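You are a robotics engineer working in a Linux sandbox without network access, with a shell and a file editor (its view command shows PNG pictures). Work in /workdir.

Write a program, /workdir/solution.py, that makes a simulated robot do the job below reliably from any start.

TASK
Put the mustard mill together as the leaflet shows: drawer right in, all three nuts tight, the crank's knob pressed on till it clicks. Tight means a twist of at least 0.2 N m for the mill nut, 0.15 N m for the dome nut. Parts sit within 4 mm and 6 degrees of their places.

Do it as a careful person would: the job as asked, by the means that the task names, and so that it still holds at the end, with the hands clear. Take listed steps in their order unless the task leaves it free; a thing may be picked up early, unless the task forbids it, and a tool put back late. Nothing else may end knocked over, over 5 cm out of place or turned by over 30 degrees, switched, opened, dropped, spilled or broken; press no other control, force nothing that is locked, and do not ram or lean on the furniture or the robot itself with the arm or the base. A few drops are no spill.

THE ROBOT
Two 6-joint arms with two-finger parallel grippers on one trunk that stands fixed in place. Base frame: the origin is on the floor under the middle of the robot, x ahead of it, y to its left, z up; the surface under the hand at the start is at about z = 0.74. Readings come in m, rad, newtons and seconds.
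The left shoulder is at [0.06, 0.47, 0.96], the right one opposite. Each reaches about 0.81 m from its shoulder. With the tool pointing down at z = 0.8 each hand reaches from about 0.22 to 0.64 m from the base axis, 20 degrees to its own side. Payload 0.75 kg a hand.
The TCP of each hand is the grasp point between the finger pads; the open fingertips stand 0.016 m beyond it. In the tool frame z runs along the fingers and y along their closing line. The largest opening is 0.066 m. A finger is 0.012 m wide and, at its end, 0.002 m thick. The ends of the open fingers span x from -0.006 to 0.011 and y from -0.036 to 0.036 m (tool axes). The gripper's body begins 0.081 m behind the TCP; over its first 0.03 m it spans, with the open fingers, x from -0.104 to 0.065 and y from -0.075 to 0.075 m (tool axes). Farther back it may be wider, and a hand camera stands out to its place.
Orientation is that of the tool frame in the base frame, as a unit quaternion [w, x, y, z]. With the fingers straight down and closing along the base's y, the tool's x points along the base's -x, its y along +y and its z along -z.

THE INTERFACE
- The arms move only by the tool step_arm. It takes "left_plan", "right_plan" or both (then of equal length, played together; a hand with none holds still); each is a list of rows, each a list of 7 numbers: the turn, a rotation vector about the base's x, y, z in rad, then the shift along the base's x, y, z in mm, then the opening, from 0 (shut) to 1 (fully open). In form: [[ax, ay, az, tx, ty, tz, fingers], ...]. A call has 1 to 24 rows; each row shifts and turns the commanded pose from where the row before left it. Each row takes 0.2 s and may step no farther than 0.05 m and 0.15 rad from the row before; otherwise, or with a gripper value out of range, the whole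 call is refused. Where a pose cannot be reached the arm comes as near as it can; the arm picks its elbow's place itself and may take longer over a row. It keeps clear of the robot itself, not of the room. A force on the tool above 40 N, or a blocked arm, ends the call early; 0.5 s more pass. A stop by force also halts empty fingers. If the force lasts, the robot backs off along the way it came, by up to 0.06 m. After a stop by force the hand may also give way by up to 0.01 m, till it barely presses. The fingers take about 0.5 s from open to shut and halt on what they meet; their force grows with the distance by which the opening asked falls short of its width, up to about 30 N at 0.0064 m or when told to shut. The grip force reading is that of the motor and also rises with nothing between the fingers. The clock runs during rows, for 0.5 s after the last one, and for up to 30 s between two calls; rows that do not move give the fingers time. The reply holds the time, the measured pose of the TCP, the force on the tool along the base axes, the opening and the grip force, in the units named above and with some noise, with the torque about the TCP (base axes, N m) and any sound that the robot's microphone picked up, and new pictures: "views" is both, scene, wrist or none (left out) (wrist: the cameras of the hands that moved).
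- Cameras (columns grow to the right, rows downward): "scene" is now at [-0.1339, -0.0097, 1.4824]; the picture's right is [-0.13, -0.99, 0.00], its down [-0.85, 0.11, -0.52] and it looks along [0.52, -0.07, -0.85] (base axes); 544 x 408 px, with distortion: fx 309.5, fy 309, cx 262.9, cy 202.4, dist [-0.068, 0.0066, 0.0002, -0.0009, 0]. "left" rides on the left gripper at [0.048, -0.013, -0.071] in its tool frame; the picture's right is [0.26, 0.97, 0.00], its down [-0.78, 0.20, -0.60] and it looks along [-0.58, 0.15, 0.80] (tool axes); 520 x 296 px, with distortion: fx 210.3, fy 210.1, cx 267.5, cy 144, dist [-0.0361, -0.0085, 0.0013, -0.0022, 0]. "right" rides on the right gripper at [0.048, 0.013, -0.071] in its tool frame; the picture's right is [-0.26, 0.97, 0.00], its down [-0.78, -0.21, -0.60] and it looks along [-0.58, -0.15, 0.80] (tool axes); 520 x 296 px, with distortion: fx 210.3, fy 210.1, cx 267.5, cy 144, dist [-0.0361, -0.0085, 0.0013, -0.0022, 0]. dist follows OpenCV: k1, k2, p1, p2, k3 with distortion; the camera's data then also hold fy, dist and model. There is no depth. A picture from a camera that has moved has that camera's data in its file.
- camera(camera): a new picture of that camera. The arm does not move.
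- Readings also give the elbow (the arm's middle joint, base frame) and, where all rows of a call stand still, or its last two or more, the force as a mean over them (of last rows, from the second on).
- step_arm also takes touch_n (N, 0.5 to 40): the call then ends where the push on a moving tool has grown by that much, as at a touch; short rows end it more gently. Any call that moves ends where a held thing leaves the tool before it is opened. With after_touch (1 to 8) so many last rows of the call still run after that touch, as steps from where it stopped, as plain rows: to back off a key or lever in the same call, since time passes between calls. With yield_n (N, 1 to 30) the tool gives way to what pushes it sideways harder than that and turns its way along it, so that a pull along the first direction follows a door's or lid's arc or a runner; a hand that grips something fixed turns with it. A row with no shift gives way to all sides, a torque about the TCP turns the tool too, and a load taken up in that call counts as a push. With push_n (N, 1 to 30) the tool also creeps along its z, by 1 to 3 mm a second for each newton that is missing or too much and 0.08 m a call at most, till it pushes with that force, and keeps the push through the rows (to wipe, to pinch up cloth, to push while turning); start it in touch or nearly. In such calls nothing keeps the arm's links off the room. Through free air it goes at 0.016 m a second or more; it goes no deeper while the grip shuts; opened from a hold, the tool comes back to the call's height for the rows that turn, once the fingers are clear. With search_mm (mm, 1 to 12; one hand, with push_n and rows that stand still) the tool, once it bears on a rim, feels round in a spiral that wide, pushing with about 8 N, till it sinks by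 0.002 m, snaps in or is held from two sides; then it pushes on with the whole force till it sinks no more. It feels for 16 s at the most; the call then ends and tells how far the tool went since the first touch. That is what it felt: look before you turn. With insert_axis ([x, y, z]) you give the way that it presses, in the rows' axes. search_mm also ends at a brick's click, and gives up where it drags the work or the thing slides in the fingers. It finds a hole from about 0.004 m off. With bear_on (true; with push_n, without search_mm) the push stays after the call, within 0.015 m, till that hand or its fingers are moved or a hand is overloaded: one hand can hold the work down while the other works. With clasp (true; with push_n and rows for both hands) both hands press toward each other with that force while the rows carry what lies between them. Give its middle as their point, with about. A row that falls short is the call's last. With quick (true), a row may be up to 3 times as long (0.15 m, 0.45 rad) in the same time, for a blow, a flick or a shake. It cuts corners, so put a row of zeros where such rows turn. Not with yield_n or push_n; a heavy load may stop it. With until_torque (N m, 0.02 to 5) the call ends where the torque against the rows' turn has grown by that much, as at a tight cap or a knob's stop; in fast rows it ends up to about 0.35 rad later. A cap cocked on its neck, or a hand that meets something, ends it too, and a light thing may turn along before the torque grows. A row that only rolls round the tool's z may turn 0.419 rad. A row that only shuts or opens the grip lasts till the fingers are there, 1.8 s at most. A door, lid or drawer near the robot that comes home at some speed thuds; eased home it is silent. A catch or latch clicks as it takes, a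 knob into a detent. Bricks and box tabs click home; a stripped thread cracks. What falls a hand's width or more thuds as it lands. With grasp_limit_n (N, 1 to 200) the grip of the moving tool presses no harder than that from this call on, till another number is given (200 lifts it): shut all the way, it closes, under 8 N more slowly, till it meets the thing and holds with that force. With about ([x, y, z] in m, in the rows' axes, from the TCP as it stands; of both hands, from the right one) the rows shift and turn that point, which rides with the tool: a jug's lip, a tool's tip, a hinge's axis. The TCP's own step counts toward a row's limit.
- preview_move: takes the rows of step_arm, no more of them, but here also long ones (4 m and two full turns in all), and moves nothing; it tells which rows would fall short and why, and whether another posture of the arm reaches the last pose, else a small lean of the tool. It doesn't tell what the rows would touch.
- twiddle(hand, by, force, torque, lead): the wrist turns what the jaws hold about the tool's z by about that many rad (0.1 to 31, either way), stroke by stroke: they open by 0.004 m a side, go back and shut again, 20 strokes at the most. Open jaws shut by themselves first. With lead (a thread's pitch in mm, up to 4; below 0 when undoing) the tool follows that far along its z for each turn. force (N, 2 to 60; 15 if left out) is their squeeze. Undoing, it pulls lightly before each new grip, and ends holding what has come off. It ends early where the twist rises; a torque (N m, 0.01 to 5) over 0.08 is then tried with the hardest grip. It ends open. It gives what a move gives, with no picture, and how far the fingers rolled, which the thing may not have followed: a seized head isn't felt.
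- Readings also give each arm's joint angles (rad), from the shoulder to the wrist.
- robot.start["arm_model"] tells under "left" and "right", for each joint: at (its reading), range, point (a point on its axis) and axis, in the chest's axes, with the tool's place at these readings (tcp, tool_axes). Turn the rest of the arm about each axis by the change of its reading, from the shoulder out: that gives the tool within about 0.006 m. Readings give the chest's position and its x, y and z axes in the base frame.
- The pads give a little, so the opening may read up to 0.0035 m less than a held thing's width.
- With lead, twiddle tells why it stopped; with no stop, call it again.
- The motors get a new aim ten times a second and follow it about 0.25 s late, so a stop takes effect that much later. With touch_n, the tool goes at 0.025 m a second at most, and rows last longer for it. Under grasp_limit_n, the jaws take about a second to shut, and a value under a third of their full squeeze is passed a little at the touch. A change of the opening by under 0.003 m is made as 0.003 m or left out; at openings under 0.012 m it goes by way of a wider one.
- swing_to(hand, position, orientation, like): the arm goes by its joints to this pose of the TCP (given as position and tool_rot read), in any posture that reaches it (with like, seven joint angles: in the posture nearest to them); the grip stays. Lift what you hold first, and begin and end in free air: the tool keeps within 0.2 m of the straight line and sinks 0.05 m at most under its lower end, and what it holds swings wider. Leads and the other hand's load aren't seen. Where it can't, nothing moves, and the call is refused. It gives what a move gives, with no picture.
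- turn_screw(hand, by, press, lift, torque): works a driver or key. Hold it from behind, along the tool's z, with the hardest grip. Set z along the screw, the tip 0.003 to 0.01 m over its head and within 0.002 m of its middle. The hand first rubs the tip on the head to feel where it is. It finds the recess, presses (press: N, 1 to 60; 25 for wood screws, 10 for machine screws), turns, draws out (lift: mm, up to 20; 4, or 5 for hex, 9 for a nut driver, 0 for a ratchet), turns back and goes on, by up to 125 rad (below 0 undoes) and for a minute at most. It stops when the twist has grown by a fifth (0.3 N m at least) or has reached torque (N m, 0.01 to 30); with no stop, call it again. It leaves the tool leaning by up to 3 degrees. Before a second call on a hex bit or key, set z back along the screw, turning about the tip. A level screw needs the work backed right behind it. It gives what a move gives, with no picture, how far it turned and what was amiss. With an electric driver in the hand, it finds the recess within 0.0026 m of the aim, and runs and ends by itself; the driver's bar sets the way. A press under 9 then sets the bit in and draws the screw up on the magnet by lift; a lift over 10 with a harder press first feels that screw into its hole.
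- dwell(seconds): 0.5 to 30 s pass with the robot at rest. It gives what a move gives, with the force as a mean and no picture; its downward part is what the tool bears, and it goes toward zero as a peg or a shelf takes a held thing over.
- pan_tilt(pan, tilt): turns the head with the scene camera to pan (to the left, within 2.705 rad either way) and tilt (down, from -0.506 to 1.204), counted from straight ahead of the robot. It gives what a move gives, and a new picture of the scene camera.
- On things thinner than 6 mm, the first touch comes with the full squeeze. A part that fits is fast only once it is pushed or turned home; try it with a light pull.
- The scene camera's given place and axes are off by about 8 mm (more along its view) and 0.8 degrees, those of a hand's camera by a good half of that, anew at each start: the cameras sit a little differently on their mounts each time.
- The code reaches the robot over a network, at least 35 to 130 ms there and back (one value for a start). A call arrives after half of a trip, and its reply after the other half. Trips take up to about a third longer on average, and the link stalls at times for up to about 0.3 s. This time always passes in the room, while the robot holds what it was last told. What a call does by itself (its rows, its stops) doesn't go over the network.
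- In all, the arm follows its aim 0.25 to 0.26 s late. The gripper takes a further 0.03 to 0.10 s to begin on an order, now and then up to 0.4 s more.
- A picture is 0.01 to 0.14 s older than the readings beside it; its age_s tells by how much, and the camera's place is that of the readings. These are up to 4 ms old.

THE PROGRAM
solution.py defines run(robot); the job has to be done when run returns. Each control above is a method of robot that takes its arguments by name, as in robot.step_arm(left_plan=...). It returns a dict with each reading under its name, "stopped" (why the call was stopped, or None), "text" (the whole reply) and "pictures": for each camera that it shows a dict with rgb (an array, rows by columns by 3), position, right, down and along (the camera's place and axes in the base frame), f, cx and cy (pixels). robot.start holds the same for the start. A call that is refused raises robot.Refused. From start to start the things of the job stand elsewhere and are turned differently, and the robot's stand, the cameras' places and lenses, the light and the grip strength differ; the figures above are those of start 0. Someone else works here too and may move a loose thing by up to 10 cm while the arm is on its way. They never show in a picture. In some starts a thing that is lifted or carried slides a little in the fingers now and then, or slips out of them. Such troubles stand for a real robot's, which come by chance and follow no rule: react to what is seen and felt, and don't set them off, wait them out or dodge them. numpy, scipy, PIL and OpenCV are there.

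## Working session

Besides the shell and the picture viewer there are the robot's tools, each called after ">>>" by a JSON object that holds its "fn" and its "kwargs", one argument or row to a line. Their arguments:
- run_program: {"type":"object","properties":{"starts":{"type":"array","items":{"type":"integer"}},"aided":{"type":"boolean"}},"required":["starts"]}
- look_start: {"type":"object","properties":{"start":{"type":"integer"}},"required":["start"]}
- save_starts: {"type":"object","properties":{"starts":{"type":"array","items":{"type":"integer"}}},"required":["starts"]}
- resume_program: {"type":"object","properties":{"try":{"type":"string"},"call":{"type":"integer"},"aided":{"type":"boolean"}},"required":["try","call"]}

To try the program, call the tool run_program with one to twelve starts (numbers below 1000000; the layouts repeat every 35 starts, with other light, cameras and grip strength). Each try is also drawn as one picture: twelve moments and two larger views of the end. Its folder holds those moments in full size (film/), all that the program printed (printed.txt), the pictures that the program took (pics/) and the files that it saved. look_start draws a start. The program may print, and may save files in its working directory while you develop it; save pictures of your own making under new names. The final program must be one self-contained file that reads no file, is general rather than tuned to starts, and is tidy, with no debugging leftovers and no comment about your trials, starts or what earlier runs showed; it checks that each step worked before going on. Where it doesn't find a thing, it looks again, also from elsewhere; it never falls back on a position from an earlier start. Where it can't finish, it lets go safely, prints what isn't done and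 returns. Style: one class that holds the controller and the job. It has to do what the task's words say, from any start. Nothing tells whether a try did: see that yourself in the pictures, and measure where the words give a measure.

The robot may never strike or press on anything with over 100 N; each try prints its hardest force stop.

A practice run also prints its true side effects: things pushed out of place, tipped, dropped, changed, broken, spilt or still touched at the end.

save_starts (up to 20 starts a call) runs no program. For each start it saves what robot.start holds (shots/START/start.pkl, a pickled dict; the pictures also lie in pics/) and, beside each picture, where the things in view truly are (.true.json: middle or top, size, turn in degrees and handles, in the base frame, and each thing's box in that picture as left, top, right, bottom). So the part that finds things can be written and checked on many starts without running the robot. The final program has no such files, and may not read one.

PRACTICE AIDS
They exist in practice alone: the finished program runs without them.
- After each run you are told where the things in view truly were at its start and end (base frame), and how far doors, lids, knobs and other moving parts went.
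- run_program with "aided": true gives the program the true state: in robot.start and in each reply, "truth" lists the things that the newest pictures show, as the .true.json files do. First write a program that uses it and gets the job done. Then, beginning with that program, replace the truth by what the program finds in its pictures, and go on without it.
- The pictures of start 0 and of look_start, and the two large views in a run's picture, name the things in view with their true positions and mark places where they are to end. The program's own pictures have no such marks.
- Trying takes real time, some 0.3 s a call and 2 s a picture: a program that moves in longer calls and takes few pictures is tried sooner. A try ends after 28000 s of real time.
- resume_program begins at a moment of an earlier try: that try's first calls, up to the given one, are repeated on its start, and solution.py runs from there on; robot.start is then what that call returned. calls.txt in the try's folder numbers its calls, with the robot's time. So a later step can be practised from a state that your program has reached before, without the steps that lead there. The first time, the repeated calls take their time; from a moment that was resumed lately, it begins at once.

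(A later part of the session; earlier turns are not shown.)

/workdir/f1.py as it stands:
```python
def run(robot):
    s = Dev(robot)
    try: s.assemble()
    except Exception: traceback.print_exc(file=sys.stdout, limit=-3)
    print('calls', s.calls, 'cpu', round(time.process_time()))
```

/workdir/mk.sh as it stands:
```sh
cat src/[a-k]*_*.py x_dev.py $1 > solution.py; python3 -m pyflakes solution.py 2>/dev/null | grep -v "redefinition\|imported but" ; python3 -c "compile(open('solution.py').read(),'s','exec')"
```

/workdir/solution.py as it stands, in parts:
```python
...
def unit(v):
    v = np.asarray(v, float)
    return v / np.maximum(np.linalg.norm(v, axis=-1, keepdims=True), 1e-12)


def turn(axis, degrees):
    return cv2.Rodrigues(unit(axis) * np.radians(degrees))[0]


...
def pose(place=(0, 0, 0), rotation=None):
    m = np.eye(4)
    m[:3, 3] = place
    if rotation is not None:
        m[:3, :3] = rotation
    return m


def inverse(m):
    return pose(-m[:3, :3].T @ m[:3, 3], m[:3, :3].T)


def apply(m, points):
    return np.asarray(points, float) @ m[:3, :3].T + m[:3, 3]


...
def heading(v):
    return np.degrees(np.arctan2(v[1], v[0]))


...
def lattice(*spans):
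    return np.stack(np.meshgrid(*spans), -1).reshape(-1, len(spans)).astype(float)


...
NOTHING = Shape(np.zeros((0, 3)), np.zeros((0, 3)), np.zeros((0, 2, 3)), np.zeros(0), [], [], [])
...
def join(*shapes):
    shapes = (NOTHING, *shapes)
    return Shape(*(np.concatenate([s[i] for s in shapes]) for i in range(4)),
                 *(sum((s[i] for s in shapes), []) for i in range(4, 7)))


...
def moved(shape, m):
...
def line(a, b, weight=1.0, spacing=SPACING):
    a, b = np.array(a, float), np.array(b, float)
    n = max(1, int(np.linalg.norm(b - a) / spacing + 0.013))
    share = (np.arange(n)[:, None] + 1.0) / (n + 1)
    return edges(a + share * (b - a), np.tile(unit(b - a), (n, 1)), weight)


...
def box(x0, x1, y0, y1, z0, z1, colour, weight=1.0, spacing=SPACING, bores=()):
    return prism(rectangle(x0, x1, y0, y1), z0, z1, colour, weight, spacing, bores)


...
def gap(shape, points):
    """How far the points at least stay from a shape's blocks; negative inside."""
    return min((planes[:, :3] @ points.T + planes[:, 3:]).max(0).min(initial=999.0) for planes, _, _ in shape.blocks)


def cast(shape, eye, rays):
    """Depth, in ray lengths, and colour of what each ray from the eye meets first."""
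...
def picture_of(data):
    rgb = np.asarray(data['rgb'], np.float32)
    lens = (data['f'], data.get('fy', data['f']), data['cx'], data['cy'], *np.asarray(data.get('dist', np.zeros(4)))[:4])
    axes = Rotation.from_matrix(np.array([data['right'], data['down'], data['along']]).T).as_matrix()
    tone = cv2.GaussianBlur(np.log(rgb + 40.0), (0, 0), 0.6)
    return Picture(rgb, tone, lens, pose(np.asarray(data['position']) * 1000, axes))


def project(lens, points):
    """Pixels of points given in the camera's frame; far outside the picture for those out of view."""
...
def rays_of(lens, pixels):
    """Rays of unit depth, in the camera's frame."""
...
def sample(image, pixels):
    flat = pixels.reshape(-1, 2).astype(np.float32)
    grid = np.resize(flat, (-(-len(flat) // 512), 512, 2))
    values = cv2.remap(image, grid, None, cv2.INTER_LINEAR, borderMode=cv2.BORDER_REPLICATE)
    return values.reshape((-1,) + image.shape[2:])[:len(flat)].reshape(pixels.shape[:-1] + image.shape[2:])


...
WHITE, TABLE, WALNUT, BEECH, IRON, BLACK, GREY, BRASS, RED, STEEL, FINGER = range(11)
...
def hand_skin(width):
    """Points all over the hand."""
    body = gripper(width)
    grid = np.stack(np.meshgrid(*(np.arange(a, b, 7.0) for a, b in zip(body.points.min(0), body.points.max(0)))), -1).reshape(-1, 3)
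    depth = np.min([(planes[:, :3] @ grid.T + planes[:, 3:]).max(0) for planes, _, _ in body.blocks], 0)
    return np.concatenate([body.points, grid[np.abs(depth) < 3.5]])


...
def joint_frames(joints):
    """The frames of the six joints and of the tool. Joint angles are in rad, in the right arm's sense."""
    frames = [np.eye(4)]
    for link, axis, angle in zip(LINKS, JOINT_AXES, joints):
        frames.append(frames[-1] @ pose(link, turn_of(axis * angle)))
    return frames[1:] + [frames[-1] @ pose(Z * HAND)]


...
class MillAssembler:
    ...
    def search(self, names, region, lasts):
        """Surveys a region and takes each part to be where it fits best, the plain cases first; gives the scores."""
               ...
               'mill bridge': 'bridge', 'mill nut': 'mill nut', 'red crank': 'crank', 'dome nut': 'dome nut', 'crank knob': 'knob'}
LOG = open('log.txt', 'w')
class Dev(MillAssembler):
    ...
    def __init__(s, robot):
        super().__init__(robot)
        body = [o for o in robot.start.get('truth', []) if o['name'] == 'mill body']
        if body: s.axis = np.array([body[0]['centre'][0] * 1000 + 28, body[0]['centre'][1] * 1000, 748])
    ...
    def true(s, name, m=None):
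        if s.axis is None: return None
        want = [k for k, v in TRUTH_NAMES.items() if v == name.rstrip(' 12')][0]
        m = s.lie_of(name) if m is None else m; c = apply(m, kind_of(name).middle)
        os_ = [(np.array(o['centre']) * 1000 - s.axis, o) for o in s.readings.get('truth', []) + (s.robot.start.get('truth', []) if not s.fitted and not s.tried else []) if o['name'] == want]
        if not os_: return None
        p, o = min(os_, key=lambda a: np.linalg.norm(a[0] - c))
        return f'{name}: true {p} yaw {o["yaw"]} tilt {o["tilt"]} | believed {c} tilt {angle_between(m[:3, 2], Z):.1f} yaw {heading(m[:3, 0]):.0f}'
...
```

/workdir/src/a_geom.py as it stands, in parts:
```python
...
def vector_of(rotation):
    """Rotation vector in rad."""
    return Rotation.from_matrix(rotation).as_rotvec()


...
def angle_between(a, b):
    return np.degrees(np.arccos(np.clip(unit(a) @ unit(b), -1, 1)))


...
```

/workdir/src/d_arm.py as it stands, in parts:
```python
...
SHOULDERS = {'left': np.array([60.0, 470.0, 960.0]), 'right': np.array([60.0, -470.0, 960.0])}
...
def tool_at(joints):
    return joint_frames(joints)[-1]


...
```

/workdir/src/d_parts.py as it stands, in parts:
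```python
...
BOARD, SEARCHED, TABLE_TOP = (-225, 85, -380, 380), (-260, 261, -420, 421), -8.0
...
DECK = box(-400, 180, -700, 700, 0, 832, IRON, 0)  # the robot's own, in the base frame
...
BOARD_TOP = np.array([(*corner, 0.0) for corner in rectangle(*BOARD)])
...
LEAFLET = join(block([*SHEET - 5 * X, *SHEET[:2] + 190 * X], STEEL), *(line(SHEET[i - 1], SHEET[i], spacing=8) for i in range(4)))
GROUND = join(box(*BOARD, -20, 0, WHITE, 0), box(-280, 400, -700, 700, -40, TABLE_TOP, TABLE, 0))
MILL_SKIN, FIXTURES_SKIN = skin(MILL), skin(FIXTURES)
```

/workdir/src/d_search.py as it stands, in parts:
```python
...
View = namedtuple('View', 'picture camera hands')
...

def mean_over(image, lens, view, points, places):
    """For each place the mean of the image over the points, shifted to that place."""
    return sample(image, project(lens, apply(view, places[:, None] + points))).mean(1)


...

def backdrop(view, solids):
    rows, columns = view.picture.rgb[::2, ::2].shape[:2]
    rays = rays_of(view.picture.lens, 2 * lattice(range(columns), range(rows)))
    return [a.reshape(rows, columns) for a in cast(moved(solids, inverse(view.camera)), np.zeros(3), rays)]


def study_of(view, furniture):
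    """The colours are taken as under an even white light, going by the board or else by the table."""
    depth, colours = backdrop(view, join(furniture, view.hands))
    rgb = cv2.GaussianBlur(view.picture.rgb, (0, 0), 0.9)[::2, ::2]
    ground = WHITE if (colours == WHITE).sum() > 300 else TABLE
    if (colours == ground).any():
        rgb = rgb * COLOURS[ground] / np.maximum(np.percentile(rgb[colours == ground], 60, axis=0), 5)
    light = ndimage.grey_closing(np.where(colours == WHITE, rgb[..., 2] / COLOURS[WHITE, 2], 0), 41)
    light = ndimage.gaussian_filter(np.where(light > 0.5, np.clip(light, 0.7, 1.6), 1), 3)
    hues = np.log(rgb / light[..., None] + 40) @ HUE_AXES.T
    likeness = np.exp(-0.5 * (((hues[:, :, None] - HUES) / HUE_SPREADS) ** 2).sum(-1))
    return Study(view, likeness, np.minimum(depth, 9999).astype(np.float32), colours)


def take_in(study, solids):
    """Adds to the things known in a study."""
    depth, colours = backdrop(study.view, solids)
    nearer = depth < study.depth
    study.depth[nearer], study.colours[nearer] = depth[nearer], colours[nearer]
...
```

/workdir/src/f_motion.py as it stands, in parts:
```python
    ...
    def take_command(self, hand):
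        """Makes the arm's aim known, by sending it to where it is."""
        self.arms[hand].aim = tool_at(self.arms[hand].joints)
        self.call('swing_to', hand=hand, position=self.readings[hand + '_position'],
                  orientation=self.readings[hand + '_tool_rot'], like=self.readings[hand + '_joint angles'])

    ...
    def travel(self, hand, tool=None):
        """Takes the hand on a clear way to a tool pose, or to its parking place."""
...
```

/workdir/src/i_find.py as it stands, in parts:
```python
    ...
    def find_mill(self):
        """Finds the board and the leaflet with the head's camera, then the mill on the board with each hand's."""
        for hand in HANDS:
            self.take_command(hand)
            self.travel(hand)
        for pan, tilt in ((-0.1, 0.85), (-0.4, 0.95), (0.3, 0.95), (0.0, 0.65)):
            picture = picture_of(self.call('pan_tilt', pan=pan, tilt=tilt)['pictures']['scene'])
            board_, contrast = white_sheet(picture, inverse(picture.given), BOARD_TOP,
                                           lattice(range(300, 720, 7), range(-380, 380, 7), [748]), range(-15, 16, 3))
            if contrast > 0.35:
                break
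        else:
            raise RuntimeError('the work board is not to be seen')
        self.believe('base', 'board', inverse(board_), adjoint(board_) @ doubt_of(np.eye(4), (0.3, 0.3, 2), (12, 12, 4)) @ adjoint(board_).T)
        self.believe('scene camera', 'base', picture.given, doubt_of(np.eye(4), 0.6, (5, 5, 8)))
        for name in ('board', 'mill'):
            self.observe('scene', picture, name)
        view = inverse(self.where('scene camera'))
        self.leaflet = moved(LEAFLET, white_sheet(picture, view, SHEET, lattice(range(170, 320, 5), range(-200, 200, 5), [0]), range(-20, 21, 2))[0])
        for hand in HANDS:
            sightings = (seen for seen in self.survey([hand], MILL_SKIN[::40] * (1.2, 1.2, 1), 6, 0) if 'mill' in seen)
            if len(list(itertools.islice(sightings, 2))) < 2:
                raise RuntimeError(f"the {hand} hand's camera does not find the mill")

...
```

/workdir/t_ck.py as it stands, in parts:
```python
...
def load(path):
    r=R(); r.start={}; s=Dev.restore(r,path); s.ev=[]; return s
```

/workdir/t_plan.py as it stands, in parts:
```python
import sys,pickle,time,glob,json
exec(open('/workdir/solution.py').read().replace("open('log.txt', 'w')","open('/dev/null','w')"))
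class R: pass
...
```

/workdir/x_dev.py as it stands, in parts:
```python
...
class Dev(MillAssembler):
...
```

```bash
cd /workdir && python3 - <<'E'
p='src/d_search.py'; s=open(p).read()
old=s[s.index("def mean_over("):s.index("def study_of(")]
new='''def backdrop(view, solids):
    """The depth and the colour of the solids at every second pixel of a view."""
    rows, columns = view.picture.rgb[::2, ::2].shape[:2]
    rays = rays_of(view.picture.lens, 2 * lattice(range(columns), range(rows)))
    return [a.reshape(rows, columns) for a in cast(moved(solids, inverse(view.camera)), np.zeros(3), rays)]


def white_sheet(picture, view, corners, places, yaws):
    """The pose at which a white quadrangle stands out most from all round it but the robot's deck, and by how much."""
    rim = join(*(line(corners[i - 1], corners[i], spacing=25) for i in range(4)))
    inward = 9 * np.cross(unit(np.cross(corners[1] - corners[0], corners[2] - corners[1])), rim.tangents)
    blue = cv2.GaussianBlur(picture.tone[..., 2], (0, 0), 1.0)
    deck = backdrop(View(picture, picture.given, NOTHING), moved(DECK, pose(25 * X)))[0] < np.inf
    blue[cv2.resize(deck.astype(np.uint8), blue.shape[::-1]) > 0] = np.nan

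    def blue_at(points, yaw):
        return sample(blue, project(picture.lens, apply(view, places[:, None] + points @ turn(Z, yaw).T)))

    contrasts = np.array([np.nan_to_num(blue_at(rim.points + inward, yaw) - blue_at(rim.points - inward, yaw)).mean(1) for yaw in yaws])
    i, j = np.unravel_index(contrasts.argmax(), contrasts.shape)
    return pose(places[j], turn(Z, yaws[i])), contrasts.max()


'''
s=s.replace(old,new); open(p,'w').write(s)
p='src/d_parts.py'; s=open(p).read()
s=s.replace("box(-280, 400, -700, 700, -40, TABLE_TOP, TABLE, 0))","box(-280, 400, -700, 700, -400, TABLE_TOP, TABLE, 0))")
open(p,'w').write(s)
E
sh mk.sh f1.py; cat > t_r.py <<'E'
exec(open('/workdir/solution.py').read().replace("open('log.txt', 'w')","open('/dev/null','w')"))
import glob,json,re
from PIL import Image
def axis(k):
    T=json.load(open(glob.glob(f'shots/{k%35}/pics/*scene.true.json')[0])); T=T if isinstance(T,list) else T['things']
    c=[o for o in T if o['name']=='mill body'][0]['centre']; return np.array([c[0]*1000+28,c[1]*1000,748])
for f in sorted(glob.glob('runs/03[3-7]*/pics/00[1-9]_scene.png')):
    d=json.load(open(f[:-3]+'json')); d['rgb']=np.array(Image.open(f).convert('RGB')); pic=picture_of(d)
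    k=int(re.search(r'start(\d+)',f)[1])
    b,c=white_sheet(pic, inverse(pic.given), BOARD_TOP, lattice(range(300, 720, 7), range(-380, 380, 7), [748]), range(-15, 16, 3))
    print(f[5:16],axis(k),b[:3,3]-axis(k),round(heading(b[:3,0])),round(c,2))
E
OMP_NUM_THREADS=1 python3 t_r.py
```

```text
034_start30 [560. -17. 748.] [-1.  8.  0.] 0 0.65
034_start6/ [ 460. -117.  748.] [  1. -18.   0.] 0 0.36
035_start0/ [510. -67. 748.] [14. 16.  0.] 0 0.55
035_start16 [ 510. -167.  748.] [-7. 11.  0.] 0 0.64
035_start20 [ 410. -167.  748.] [23. 11.  0.] 0 0.42
035_start21 [560. -17. 748.] [ 6. -6.  0.] 0 0.67
035_start29 [560. -67. 748.] [-15. -12.   0.] 0 0.67
035_start3/ [510. -67. 748.] [-7. -5.  0.] 0 0.58
035_start33 [560. -17. 748.] [13. -6.  0.] 0 0.7
035_start9/ [560. -17. 748.] [ -8. -20.   0.] 0 0.66
036_start3/ [510. -67. 748.] [-7. -5.  0.] 0 0.58
036_start8/ [560. -17. 748.] [-1.  1.  0.] 0 0.7
037_start0/ [510. -67. 748.] [14. 16.  0.] 0 0.55
037_start1/ [560. -17. 748.] [-15.   8.   0.] 0 0.68
037_start16 [ 510. -167.  748.] [-7. 11.  0.] 0 0.64
037_start2/ [ 510. -117.  748.] [ 7. 17.  0.] 0 0.44
037_start20 [ 410. -167.  748.] [23. 11.  0.] 0 0.42
037_start21 [560. -17. 748.] [ 6. -6.  0.] 0 0.67
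037_start26 [560. -67. 748.] [27.  2.  0.] 0 0.54
037_start30 [560. -17. 748.] [-1.  8.  0.] 0 0.65
037_start32 [460. -17. 748.] [ 1. -6.  0.] 0 0.42
037_start6/ [ 460. -117.  748.] [  1. -18.   0.] 0 0.36
037_start7/ [510. -17. 748.] [-14.   8.   0.] 0 0.67
037_start8/ [560. -17. 748.] [-1.  1.  0.] 0 0.71
```

```bash
cd /workdir && sed -i 's/if contrast > 0.35:/if contrast > 0.25:/' src/i_find.py && cat > f2.py <<'E'
def run(robot):
    s = Dev(robot); hand='right'
    s.take_command(hand); s.travel(hand); s.take_command(hand)
    rng=np.random.default_rng(1); out=[]; aim=s.arms[hand].aim
    while len(out)<260:
        q=rng.uniform((-0.5,-0.8,2.0,-1.3,-1.2,-2.9),(1.6,0.9,3.05,1.3,2.0,2.9)); T=tool_at(q); p=T[:3,3]+SHOULDERS[hand]
        if not(755<p[2]<1050 and angle_between(T[:3,2],-Z)<65 and p[0]>195): continue
        row=[*vector_of(T[:3,:3]@aim[:3,:3].T),*(T[:3,3]-aim[:3,3]),1.0]
        try: r=robot.preview_move(right_plan=[[float(x) for x in row]])['text']
        except Exception as e: r='EXC '+str(e)
        out.append((q,r))
    pickle.dump(out,open('sweep.pkl','wb')); print(out[0][1][:400])
E
sh mk.sh f2.py
```

```text
(no output)
```

>>> {"fn": "run_program", "kwargs": {
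  "starts": [20],
  "aided": true
}}

```text
start 20: the program ran to its end; ended at 21 s after 263 calls; force stops 0; side effects: none; picture: runs/038_start20/film.png
truly, at the start (base frame, m): mill drawer middle [0.271, -0.023, 0.766], turned 93.0 degrees; grinding ring middle [0.221, -0.146, 0.761], turned 176.0 degrees; grinding cone middle [0.221, -0.272, 0.809], turned 109.0 degrees; brass hopper middle [0.437, 0.014, 0.773], turned 166.0 degrees; black pillar middle [0.457, -0.348, 0.777], turned 69.0 degrees; black pillar middle [0.48, -0.429, 0.777], turned 65.0 degrees; mill bridge middle [0.36, 0.123, 0.76], turned -90.0 degrees; red crank middle [0.292, 0.18, 0.765], turned -109.0 degrees; mill nut middle [0.391, -0.395, 0.755], turned -111.0 degrees; mill nut middle [0.383, -0.48, 0.755], turned -140.0 degrees; dome nut middle [0.307, -0.401, 0.757], turned 99.0 degrees; crank knob middle [0.269, -0.494, 0.761], turned -26.0 degrees; mill body middle [0.382, -0.167, 0.821], turned -90.0 degrees; mill work board middle [0.34, -0.167, 0.752], turned -90.0 degrees; mustard mill leaflet middle [0.637, -0.126, 0.873], turned -87.0 degrees
truly, at the end (base frame, m): mill drawer middle [0.271, -0.023, 0.766], turned 93.0 degrees; grinding ring middle [0.221, -0.146, 0.761], turned 176.0 degrees; grinding cone middle [0.221, -0.272, 0.809], turned 109.0 degrees; brass hopper middle [0.437, 0.014, 0.773], turned 166.0 degrees; black pillar middle [0.457, -0.348, 0.777], turned 69.0 degrees; black pillar middle [0.48, -0.429, 0.777], turned 65.0 degrees; mill bridge middle [0.36, 0.123, 0.76], turned -90.0 degrees; red crank middle [0.292, 0.18, 0.765], turned -109.0 degrees; mill nut middle [0.391, -0.395, 0.755], turned -111.0 degrees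; mill nut middle [0.383, -0.48, 0.755], turned -140.0 degrees; dome nut middle [0.307, -0.401, 0.757], turned 99.0 degrees; crank knob middle [0.269, -0.494, 0.761], turned -26.0 degrees; mill body middle [0.382, -0.167, 0.821], turned -90.0 degrees; mill work board middle [0.34, -0.167, 0.752], turned -90.0 degrees; mustard mill leaflet middle [0.637, -0.126, 0.873], turned -87.0 degrees
every row is in reach
```

```bash
cd /workdir && cat > t_r.py <<'E'
exec(open('/workdir/solution.py').read().replace("open('log.txt', 'w')","open('/dev/null','w')"))
import re
out=pickle.load(open('runs/038_start20/sweep.pkl','rb'))
print(Counter(re.sub(r'[\d.]+','#',r)[:150] for q,r in out))
rows=[]
for q,r in out:
    T=tool_at(q); P=apply(T,hand_skin(66)); F=joint_frames(q)
    low=P[P[:,2]<60]; col=np.hypot(low[:,0],low[:,1]).min() if len(low) else 999
    deck=gap(DECK,P+SHOULDERS['right'])
    U=apply(inverse(F[1]),P); up=np.hypot(U[:,0],U[:,1])[(U[:,2]>0)&(U[:,2]<300)].min(initial=999)
    bad='every row' not in r
    rows.append((min(col-70,deck,up-40),col,deck,up,bad,q,r))
rows.sort(key=lambda r:r[0])
print(''.join('X' if r[4] else '.' for r in rows))
for r in rows:
    if r[4] and r[0]>-5 or not r[4] and r[0]<5: print(np.round(r[:4]),r[4],r[5],r[6][:140])
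E
OMP_NUM_THREADS=1 python3 t_r.py | cut -c1-330 | head -60
```

```text
Counter({'every row is in reach': 184, "right hand would fall short: row # (row #: the arm can't take that pose from this posture; short by # m and # rad; another posture of the arm reaches ": 24, "right hand would fall short: row # (row #: the arm would meet the robot's body; short by # m and # rad; no clear posture reaches the
XXXXXX.XXXXXXXXXXXXXX.XXXXXX.X.XXX...XXX..XX.X.....X......X...X...X..X.X.........X........XX..X..X....X.X.....................X....X...X.XXX....X...XXXX...............X..X...........X.X..XX...X.XXX.....X..........X......X......X.............X.........X........
[-44.  26.  48.  54.] False [-0.3 -0.7  3.   1.   0.3 -1.5] every row is in reach
[-19.  51.  32.  74.] False [-0.2 -0.8  2.9 -0.4  0.5  1.7] every row is in reach
[-13.  57.  88.  79.] False [-0.2 -0.8  2.6  0.1  1.2  2.1] every row is in reach
[-11.  59.  15.  58.] False [ 0.   0.1  2.9 -0.9 -1.   0.8] every row is in reach
[-9. 61. 67. 75.] False [ 0.5 -0.6  2.7 -0.7  1.2  2.6] every row is in reach
[-9. 61. 20. 80.] False [-0.1  0.2  2.9  0.3 -1.  -1.4] every row is in reach
[-8. 62. 67. 79.] False [ 0.7 -0.4  2.8 -1.2 -0.5  0.8] every row is in reach
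[ -4.  73.  -4. 112.] True [ 1.2  0.   2.7 -0.7  1.1  2.8] right hand would fall short: row 1 (row 1: the arm would meet the robot's body; short by 0.048 m and 0.192 rad; no clear posture reaches the
[ -4. 151.  -4. 206.] False [0.7 0.3 2.4 0.6 0.5 2.8] every row is in reach
[-4. 66.  9. 75.] False [ 0.3 -0.2  2.9 -1.1  0.2  1.8] every row is in reach
[ -3.  99.  -3. 123.] True [-0.4 -0.1  2.8 -0.7  0.5  0.5] right hand would fall short: row 1 (row 1: the arm would meet the robot's body; short by 0.008 m and 0.017 rad; no clear posture reaches the
[ -3.  90.  -3. 124.] True [-0.1  0.5  2.4  0.5  1.   2.2] right hand would fall short: row 1 (row 1: the arm would meet the robot's body; short by 0.004 m and 0.035 rad; no clear posture reaches the
[ -1. 133.  -1. 131.] False [-0.4  0.2  2.7  1.1 -0.7  2.5] every row is in reach
[ -1.  69.   3. 119.] True [-0.3 -0.   2.7  0.6  0.9  1.7] right hand would fall short: row 1 (row 1: the arm would meet the robot's body; short by 0.011 m and 0.087 rad; no clear posture reaches the
[-0. 70. 25. 77.] False [ 0.2 -0.2  2.8 -1.2 -0.4  2.4] every row is in reach
[  1. 164.   1. 173.] False [ 0.7  0.5  2.5 -0.7 -0.8  0.6] every row is in reach
[ 1. 71. 78. 91.] False [-0.1 -0.6  2.9  1.2  1.1 -2.5] every row is in reach
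[  2. 197.   2. 219.] False [ 0.4  0.6  2.2  0.9  1.1 -1.7] every row is in reach
[  2.  99.   2. 126.] False [ 0.7 -0.2  2.7 -0.2  0.4  2.6] every row is in reach
[  2. 254.   2. 241.] True [ 1.2  0.4  2.2 -1.2  0.6 -2. ] right hand would fall short: row 1 (row 1: joint 6 at its end (1 is at the shoulder); short by 0.113 m and 0.524 rad; another posture of the
[ 3. 76.  3. 84.] False [ 0.8 -0.2  2.9 -0.9  0.3  2. ] every row is in reach
[ 4. 93.  4. 99.] False [ 0.6 -0.1  2.8 -1.1 -0.6 -1.9] every row is in reach
[  9. 143.   9. 185.] True [ 0.9  0.2  2.5 -0.5  0.5 -2.3] right hand would fall short: row 1 (row 1: joint 6 at its end (1 is at the shoulder); short by 0.086 m and 0.628 rad; another posture of the
[10. 80. 76. 92.] True [ 0.2 -0.6  2.8 -0.7 -0.1  0.8] right hand would fall short: row 1 (row 1: the arm can't take that pose from this posture; short by 0.013 m and 0.052 rad; another posture o
[ 13. 222.  13. 212.] True [ 1.2  0.2  2.3  1.1 -0.  -0.3] right hand would fall short: row 1 (row 1: the arm can't take that pose from this posture; short by 0.009 m and 0.017 rad; another posture o
[ 16.  86.  27. 103.] True [ 0.4  0.2  2.8  0.2 -0.7  1.9] right hand would fall short: row 1 (row 1: joint 4 at its end (1 is at the shoulder); short by 0.032 m and 0.192 rad; another posture of the
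[ 18. 151.  18. 149.] True [ 1.   0.2  2.6  1.1 -0.9  2.4] right hand would fall short: row 1 (row 1: the arm can't take that pose from this posture; short by 0.101 m and 0.873 rad; another posture o
[ 23.  93.  48. 107.] True [ 0.9 -0.3  2.7 -0.7 -0.2  0.2] right hand would fall short: row 1 (row 1: the arm can't take that pose from this posture; short by 0.027 m and 0.122 rad; another posture o
[ 30. 100.  76. 104.] True [ 0.1 -0.4  2.8  1.2 -0.5  0.4] right hand would fall short: row 1 (row 1: joint 6 at its end (1 is at the shoulder); short by 0.015 m and 0.14 rad; another posture of the 
[ 30. 109.  30. 132.] True [ 0.7 -0.1  2.7 -0.7  0.3 -2.9] right hand would fall short: row 1 (row 1: joint 6 at its end (1 is at the shoulder); short by 0.013 m and 0.087 rad; another posture of the
[ 33. 190.  33. 197.] True [ 0.9  0.3  2.2 -0.4  1.1 -2.2] right hand would fall short: row 1 (row 1: joint 6 at its end (1 is at the shoulder); short by 0.117 m and 1.012 rad; another posture of the
[ 34. 104.  71. 111.] True [ 0.3 -0.3  2.7 -0.5 -0.   1.3] right hand would fall short: row 1 (row 1: the arm can't take that pose from this posture; short by 0.006 m and 0.017 rad; another posture o
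[ 38. 171.  38. 166.] True [ 0.9 -0.1  2.5  1.3  0.1  2.9] right hand would fall short: row 1 (row 1: joint 6 at its end (1 is at the shoulder); short by 0.007 m and 0.052 rad; another posture of the
[ 41. 133.  41. 132.] True [ 0.7  0.1  2.7  1.  -0.8  2.3] right hand would fall short: row 1 (row 1: the arm can't take that pose from this posture; short by 0.077 m and 0.803 rad; another posture o
[ 54. 146.  54. 151.] True [ 0.9 -0.   2.4 -0.6  1.  -2. ] right hand would fall short: row 1 (row 1: joint 6 at its end (1 is at the shoulder); short by 0.088 m and 0.925 rad; another posture of the
[ 58. 311.  58. 283.] True [ 1.   0.4  2.   1.3 -0.2  1.4] right hand would fall short: row 1 (row 1: joint 6 at its end (1 is at the shoulder); short by 0.058 m and 0.227 rad; another posture of the
[ 62. 132.  81. 139.] True [ 0.5 -0.2  2.6 -0.  -0.1  1.1] right hand would fall short: row 1 (row 1: the arm can't take that pose from this posture; short by 0.018 m and 0.052 rad; another posture o
[ 63. 268.  63. 260.] True [ 1.6  0.2  2.1 -1.2  1.2 -0.9] right hand would fall short: row 1 (row 1: joint 6 at its end (1 is at the shoulder); short by 0.158 m and 1.274 rad; another posture of the
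[ 66. 136.  94. 134.] True [-0.  -0.3  2.6  0.9 -0.1  0.1] right hand would fall short: row 1 (row 1: the arm can't take that pose from this posture; short by 0.007 m and 0.035 rad; another posture o
[ 68. 138.  83. 138.] True [ 0.1 -0.   2.7  0.5 -0.5  0.6] right hand would fall short: row 1 (row 1: the arm can't take that pose from this posture; short by 0.059 m and 0.279 rad; another posture o
[ 70. 140. 136. 182.] True [ 0.6 -0.6  2.5 -0.9  0.5 -2.5] right hand would fall short: row 1 (row 1: joint 6 at its end (1 is at the shoulder); short by 0.016 m and 0.244 rad; another posture of the
[ 71. 165.  71. 167.] True [ 0.   0.3  2.6  0.2 -0.5 -1.1] right hand would fall short: row 1 (row 1: the arm can't take that pose from this posture; short by 0.076 m and 0.244 rad; another posture o
[ 72. 176.  72. 166.] True [ 0.2  0.3  2.5  1.3 -0.4  0.3] right hand would fall short: row 1 (row 1: joint 6 at its end (1 is at the shoulder); short by 0.024 m and 0.105 rad; another posture of the
[ 72. 277.  72. 235.] True [ 0.8  0.   2.2 -0.2  0.1 -2.4] right hand would fall short: row 1 (row 1: joint 6 at its end (1 is at the shoulder); short by 0.014 m and 0.105 rad; another posture of the
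[ 73. 184.  73. 186.] True [ 0.9 -0.1  2.4  0.5 -0.2  0.1] right hand would fall short: row 1 (row 1: the arm can't take that pose from this posture; short by 0.043 m and 0.087 rad; another posture o
[ 85. 214.  85. 207.] True [ 0.7  0.2  2.4  0.5 -0.2  0.2] right hand would fall short: row 1 (row 1: the arm can't take that pose from this posture; short by 0.055 m and 0.087 rad; another posture o
[ 87. 157. 111. 133.] True [ 0.7 -0.4  2.7 -0.6 -0.2  0.2] right hand would fall short: row 1 (row 1: the arm can't take that pose from this posture; short by 0.023 m and 0.14 rad; another posture of
[ 97. 230.  97. 226.] True [-0.5  0.3  2.3 -0.7 -0.6 -0.2] right hand would fall short: row 1 (row 1: joint 6 at its end (1 is at the shoulder); short by 0.031 m and 0.087 rad; another posture of the
[ 98. 168. 108. 172.] True [ 0.  -0.1  2.6 -0.9 -0.3 -0.5] right hand would fall short: row 1 (row 1: joint 6 at its end (1 is at the shoulder); short by 0.02 m and 0.14 rad; another posture of the a
[ 99. 169. 110. 154.] True [ 0.5 -0.3  2.6  0.3 -0.2  1.6] right hand would fall short: row 1 (row 1: the arm can't take that pose from this posture; short by 0.023 m and 0.175 rad; another posture o
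[ 99. 265.  99. 251.] True [ 0.7  0.2  2.2 -0.9 -0.5 -1. ] right hand would fall short: row 1 (row 1: joint 4 at its end (1 is at the shoulder); short by 0.108 m and 0.733 rad; another posture of the
[104. 229. 104. 243.] True [ 0.2  0.5  2.3 -0.1 -0.8 -0.6] right hand would fall short: row 1 (row 1: the arm can't take that pose from this posture; short by 0.142 m and 0.436 rad; another posture o
[104. 212. 104. 178.] True [ 0.7 -0.2  2.5 -0.7 -0.1  0.6] right hand would fall short: row 1 (row 1: the arm can't take that pose from this posture; short by 0.022 m and 0.087 rad; another posture o
[106. 176. 132. 178.] True [-0.  -0.1  2.5 -0.7 -0.4 -1. ] right hand would fall short: row 1 (row 1: the arm can't take that pose from this posture; short by 0.048 m and 0.384 rad; another posture o
[106. 258. 106. 242.] True [ 0.7  0.3  2.2 -0.3 -0.   1.2] right hand would fall short: row 1 (row 1: the arm can't take that pose from this posture; short by 0.019 m and 0.035 rad; another posture o
[110. 234. 110. 219.] True [ 1.2 -0.2  2.4 -1.   0.2 -2.3] right hand would fall short: row 1 (row 1: joint 6 at its end (1 is at the shoulder); short by 0.027 m and 0.14 rad; another posture of the 
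[120. 227. 120. 210.] True [ 0.4 -0.   2.4 -0.3 -0.1 -1.1] right hand would fall short: row 1 (row 1: the arm can't take that pose from this posture; short by 0.019 m and 0.122 rad; another posture o
[126. 268. 126. 256.] True [-0.3  0.5  2.2 -0.3 -0.3  0.1] right hand would fall short: row 1 (row 1: the arm can't take that pose from this posture; short by 0.086 m and 0.122 rad; another posture o
```

```bash
cd /workdir && grep -n "^def skin" -A16 src/a_geom.py; grep -n "^def edges(" -A8 src/a_geom.py; grep -n "^def prism" -A16 src/a_geom.py;  grep -n "^def box" -A5 src/a_geom.py; for k in 0 2 6 26 7 8; do echo == $k; grep -B9 -A1 "grip missed" runs/037_start$k/log.txt | cut -c1-200 | grep -v CHECK; done
```

```text
242:def skin(shape):
243-    """Points on a shape's edges and all over its turned surfaces."""
244-    points = [shape.points]
245-    for frame, cuts, _ in shape.lathes:
246-        for r0, z0, r1, z1 in cuts:
247-            n = int(np.hypot(r1 - r0, z1 - z0) / 4) + 1
248-            points += [apply(frame, circle(r0 + (r1 - r0) * i / n, z0 + (z1 - z0) * i / n).points[::2]) for i in range(n)]
249-    return np.concatenate(points)
250-
251-
252-def gap(shape, points):
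253-    """How far the points at least stay from a shape's blocks; negative inside."""
254-    return min((planes[:, :3] @ points.T + planes[:, 3:]).max(0).min(initial=999.0) for planes, _, _ in shape.blocks)
255-
256-
257-def cast(shape, eye, rays):
258-    """Depth, in ray lengths, and colour of what each ray from the eye meets first."""
140:def edges(points, tangents, weight):
141-    return Shape(points, tangents, np.zeros((len(points), 2, 3)), np.full(len(points), float(weight)), [], [], [])
142-
143-
144-def join(*shapes):
145-    shapes = (NOTHING, *shapes)
146-    return Shape(*(np.concatenate([s[i] for s in shapes]) for i in range(4)),
147-                 *(sum((s[i] for s in shapes), []) for i in range(4, 7)))
148-
189:def prism(corners, z0, z1, colour, weight=1.0, spacing=SPACING, bores=()):
190-    solid = block([(*c, z) for c in corners for z in (z0, z1)], colour, bores)
191-    if not weight:
192-        return solid
193-    uprights = [line((*c, z0), (*c, z1), weight, spacing) for c in corners]
194-    return join(solid, outline(corners, z0, weight, spacing), outline(corners, z1, weight, spacing), *uprights)
195-
196-
197-def rectangle(x0, x1, y0, y1):
198-    return [(x0, y0), (x1, y0), (x1, y1), (x0, y1)]
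199-
200-
201-def box(x0, x1, y0, y1, z0, z1, colour, weight=1.0, spacing=SPACING, bores=()):
202-    return prism(rectangle(x0, x1, y0, y1), z0, z1, colour, weight, spacing, bores)
203-
204-
205-def lathe(profile, colour, at=(0, 0), weight=1.0):
201:def box(x0, x1, y0, y1, z0, z1, colour, weight=1.0, spacing=SPACING, bores=()):
202-    return prism(rectangle(x0, x1, y0, y1), z0, z1, colour, weight, spacing, bores)
203-
204-
205-def lathe(profile, colour, at=(0, 0), weight=1.0):
206-    """A turned solid about z. The profile's points are (radius, z, weight of the edge there; 0 for a smooth bend)."""
== 0
[738 1241s] STROKE 1430 gap 2.52 [-1]  mill nut 2: true [  0.  54. 144.] yaw 3.0 tilt 0 
[740 1242s] look l left 0.94/143 0.1mm 0.1d; mill 0.67/317 0.4mm 0.1d; board! 0.90/8 0.1mm 0.0d; mill nut 2 0.64/85 0.2mm 0.1d
[742 1246s] look l left 0.96/147 0.1mm 0.0d; mill 0.64/332 1.1mm 0.6d; mill nut 2 0.66/86 0.7mm 0.1d
[745 1253s] STROKE 1540 gap 2.08 [0]  mill nut 2: true [  0.  54. 144.] yaw -110.0 tilt 0 
[747 1254s] look l left 0.94/143 0.1mm 0.1d; mill 0.66/309 0.5mm 0.1d; board! 0.90/8 0.3mm 0.1d; mill nut 2 0.70/86 0.5mm 0.1d
[749 1258s] look l left 0.96/147 0.1mm 0.0d; mill 0.64/315 0.5mm 0.6d; mill nut 2 0.71/86 0.4mm 0.1d
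[755 1268s] STROKE 1650 gap 1.76 [4]  mill nut 2: true [  0.  54. 143.] yaw 139.0 tilt 0 
[757 1269s] look l left 0.94/143 0.1mm 0.1d; mill 0.66/314 0.3mm 0.2d; mill nut 2 0.74/87 0.4mm 0.1d
[759 1274s] look l left 0.94/147 0.1mm 0.0d; mill 0.62/298 0.9mm 0.6d; mill nut 2 0.77/86 0.6mm 0.2d
[764 1278s] TROUBLE the grip missed the mill nut 2 ['put_on:1854', 'secure:2013', 'secure:1835', 'tighten:1578', 'grip:1212']
[772 1297s] look r right 0.93/149 0.1mm 0.0d; mill 0.66/678 1.5mm 0.4d; board 0.96/36 0.4mm 0.2d
== 2
[828 1441s] STROKE 1755 gap 1.63 [9]  mill nut 2: true [  0.  55. 143.] yaw -91.0 tilt 0 
[830 1442s] look r right 0.86/143 0.1mm 0.1d; mill 0.63/598 1.3mm 0.4d; board 0.96/14 0.3mm 0.2d; mill nut 2 0.76/110 0.3mm 0.0d
[832 1448s] look r right 0.92/142 0.1mm 0.1d; mill 0.62/149 0.8mm 0.2d; board 0.97/17 0.3mm 0.2d; mill nut 2 0.82/100 0.3mm 0.0d
[839 1460s] STROKE 1890 gap 1.15 [6]  mill nut 2: true [  0.  56. 142.] yaw 139.0 tilt 0 
[841 1461s] look r right 0.83/143 0.1mm 0.1d; mill 0.64/580 1.2mm 0.3d; mill nut 2 0.73/103 0.1mm 0.1d
[843 1466s] look r right 0.89/114 0.2mm 0.1d; mill 0.62/141 1.7mm 0.4d; board! 0.96/8 0.0mm 0.0d; mill nut 2 0.72/105 0.3mm 0.2d
[862 1486s] STROKE 2025 gap 0.62 [-1  5  2  3  4  0  2 -2 -1  2  6  3 12 13]  mill nut 2: true [ -1.  56. 142.] yaw 2.0 tilt 0 
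[864 1487s] look r right 0.85/143 0.3mm 0.1d; mill 0.62/595 1.1mm 0.3d; mill nut 2 0.71/112 0.3mm 0.0d
[866 1492s] look r right 0.89/126 0.1mm 0.1d; mill 0.69/152 1.9mm 0.6d; board! 0.95/9 0.1mm 0.1d; mill nut 2 0.75/104 0.3mm 0.2d
[871 1498s] TROUBLE the grip missed the mill nut 2 ['put_on:1854', 'secure:2013', 'secure:1835', 'tighten:1578', 'grip:1212']
[880 1517s] look r right 0.88/138 0.1mm 0.2d; mill 0.73/646 0.9mm 0.2d; board 0.97/24 0.2mm 0.1d
== 6
[777 1367s] STROKE 1050 gap 3.40 [3]  mill nut 1: true [ -1.  54. 145.] yaw 159.0 tilt 0 
[779 1368s] look r right 0.82/147 0.1mm 0.1d; mill 0.57/754 1.1mm 0.5d; board 0.99/13 0.2mm 0.1d; mill nut 1 0.68/106 0.5mm 0.2d
[781 1374s] look r right 0.84/147 0.2mm 0.1d; mill 0.53/303 1.0mm 0.7d; board 0.96/39 0.6mm 0.4d; mill nut 1 0.69/96 0.7mm 0.1d
[788 1387s] STROKE 1200 gap 2.90 [6]  mill nut 1: true [ -1.  54. 145.] yaw 8.0 tilt 0 
[790 1388s] look r right 0.85/147 0.2mm 0.1d; mill 0.59/754 1.4mm 0.5d; board 0.94/22 0.5mm 0.4d; mill nut 1 0.68/105 0.5mm 0.1d
[792 1394s] look r right 0.79/142 0.2mm 0.2d; mill 0.50/309 2.1mm 0.4d; board 0.97/27 0.3mm 0.3d; mill nut 1 0.72/95 1.1mm 0.1d
[799 1406s] STROKE 1350 gap 2.65 [1]  mill nut 1: true [ -1.  54. 144.] yaw -143.0 tilt 0 
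[801 1407s] look r right 0.84/147 0.1mm 0.1d; mill 0.56/738 1.0mm 0.5d; board 0.99/13 0.1mm 0.1d; mill nut 1 0.68/101 0.6mm 0.1d
[803 1414s] look r right 0.83/134 0.2mm 0.2d; mill 0.50/270 1.0mm 0.4d; board 0.97/34 0.2mm 0.1d; mill nut 1 0.74/97 0.5mm 0.0d
[808 1420s] TROUBLE the grip missed the mill nut 1 ['put_on:1854', 'secure:2013', 'secure:1835', 'tighten:1578', 'grip:1212']
[817 1441s] look r right 0.91/152 0.1mm 0.0d; mill 0.63/625 1.3mm 0.5d; board 0.96/27 0.3mm 0.3d
== 26
[648 1191s] look l left 0.95/146 0.1mm 0.1d; mill 0.76/275 1.8mm 0.3d; board! 0.99/11 0.3mm 0.2d; mill nut 1 0.71/80 0.8mm 0.4d
[654 1200s] friction left 50 -5 -85 0.126771637427202
[656 1203s] look l left 0.96/146 0.0mm 0.0d; mill 0.75/324 1.7mm 0.2d; board! 0.99/11 0.1mm 0.1d; mill nut 1 0.76/86 1.1mm 0.3d
[662 1212s] STROKE 0 gap 7.65 [2]  mill nut 1: true [  0.  54. 149.] yaw 139.0 tilt 0 
[664 1213s] look l left 0.95/146 0.0mm 0.1d; mill 0.63/287 1.5mm 0.5d; mill nut 1 0.74/88 0.4mm 0.2d
[666 1217s] look l left 0.95/146 0.1mm 0.0d; mill 0.76/307 1.1mm 0.2d; board! 1.00/10 0.1mm 0.0d; mill nut 1 0.78/87 0.4mm 0.1d
[672 1225s] STROKE 80 gap 7.47 [5]  mill nut 1: true [  0.  54. 149.] yaw 57.0 tilt 0 
[674 1226s] look l left 0.96/146 0.0mm 0.1d; mill 0.58/308 0.8mm 0.3d; mill nut 1 0.71/86 0.1mm 0.2d
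[676 1230s] look l left 0.95/146 0.1mm 0.0d; mill 0.76/340 1.4mm 0.2d; board! 1.00/11 0.0mm 0.0d; mill nut 1 0.78/85 0.2mm 0.1d
[681 1235s] TROUBLE the grip missed the mill nut 1 ['put_on:1854', 'secure:2013', 'secure:1835', 'tighten:1578', 'grip:1212']
[690 1256s] look r right 0.89/150 0.1mm 0.1d; mill 0.72/556 1.1mm 0.7d; board 0.94/31 0.3mm 0.3d
== 7
[955 1677s] look r right 0.92/94 0.1mm 0.0d; mill 0.74/164 1.4mm 0.3d; board 0.97/18 0.3mm 0.2d; dome nut 0.92/40 0.8mm 0.1d; crank 0.80/69 1.7mm 2.5d
[962 1688s] friction right 45 105 -10 0.17397539444426213
[964 1692s] look r right 0.96/100 0.1mm 0.1d; mill 0.75/180 2.2mm 0.4d; board 0.98/20 0.2mm 0.1d; dome nut 0.85/47 1.0mm 0.1d; crank 0.63/75 1.1mm 1.1d
[967 1700s] STROKE 0 gap 6.96 [11]  dome nut: true [  1.  -2. 179.] yaw -111.0 tilt 0  crank: true [-13.  36. 158.] yaw 111.0 tilt 15 
[969 1701s] look r right 0.97/146 0.1mm 0.0d; mill 0.73/178 1.2mm 0.5d; board 0.98/14 0.4mm 0.2d; dome nut 0.90/54 0.9mm 0.0d; crank 0.74/129 1.8mm 1.6d
[971 1705s] look r right 0.92/94 0.1mm 0.0d; mill 0.76/191 0.9mm 0.4d; board 0.97/22 0.2mm 0.1d; dome nut 0.89/47 0.5mm 0.1d; crank 0.70/61 3.0mm 4.6d
[977 1715s] STROKE 115 gap 6.59 [9]  dome nut: true [  2.  -1. 178.] yaw 137.0 tilt 1  crank: true [-13.  36. 159.] yaw 112.0 tilt 15 
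[979 1716s] look r right 0.95/146 0.2mm 0.0d; mill 0.73/175 0.8mm 0.4d; board 0.98/13 0.3mm 0.2d; dome nut 0.91/55 0.8mm 0.1d; crank 0.79/122 1.2mm 4.0d
[981 1721s] look r right 0.94/93 0.1mm 0.1d; mill 0.73/198 1.1mm 0.4d; board 0.98/22 0.1mm 0.1d; dome nut 0.85/42 0.7mm 0.1d; crank 0.71/62 1.1mm 1.9d
[986 1726s] TROUBLE the grip missed the dome nut ['put_on:1854', 'secure:2013', 'secure:1838', 'tighten:1578', 'grip:1212']
[998 1756s] look l left 0.90/150 0.1mm 0.1d; mill 0.69/655 2.8mm 0.5d; board 0.91/33 1.0mm 0.4d
== 8
[945 1504s] MOVED dome nut: true [  1.   0. 179.] yaw 160.0 tilt 0 | believed [  0.9  -0.6 179.9] tilt 1.3 yaw 30 [0.4 0.9]
[945 1504s] LEAD ('left', 70, 0) 3.7667670547115293 3
[950 1519s] look l left 0.95/147 0.1mm 0.1d; mill 0.65/214 2.5mm 0.3d; crank 0.66/110 0.7mm 1.5d
[952 1520s] look l left 0.96/147 0.1mm 0.0d; mill 0.70/248 0.7mm 0.2d; crank 0.70/117 0.6mm 0.5d
[956 1525s] look l left 0.93/134 0.1mm 0.0d; mill 0.74/315 1.5mm 0.3d; crank 0.73/93 2.2mm 2.9d
[958 1531s] look r right 0.95/97 0.1mm 0.0d; mill 0.67/93 0.6mm 0.4d; board! 0.95/10 0.2mm 0.1d; dome nut 0.78/50 1.0mm 0.1d; crank 0.69/103 1.2mm 1.3d
[967 1543s] friction right 50 90 -5 0.17114041929045742
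[969 1546s] look r right 0.95/93 0.1mm 0.0d; mill 0.69/35 0.6mm 0.6d; board! 0.91/7 0.3mm 0.1d; dome nut 0.75/60 0.9mm 0.2d; crank 0.71/110 1.1mm 0.9d
[974 1551s] TROUBLE the grip missed the dome nut ['put_on:1854', 'secure:2013', 'secure:1838', 'tighten:1578', 'grip:1212']
[986 1580s] look l left 0.91/148 0.1mm 0.1d; mill 0.68/553 2.6mm 0.6d; board 0.94/30 0.5mm 0.4d
```

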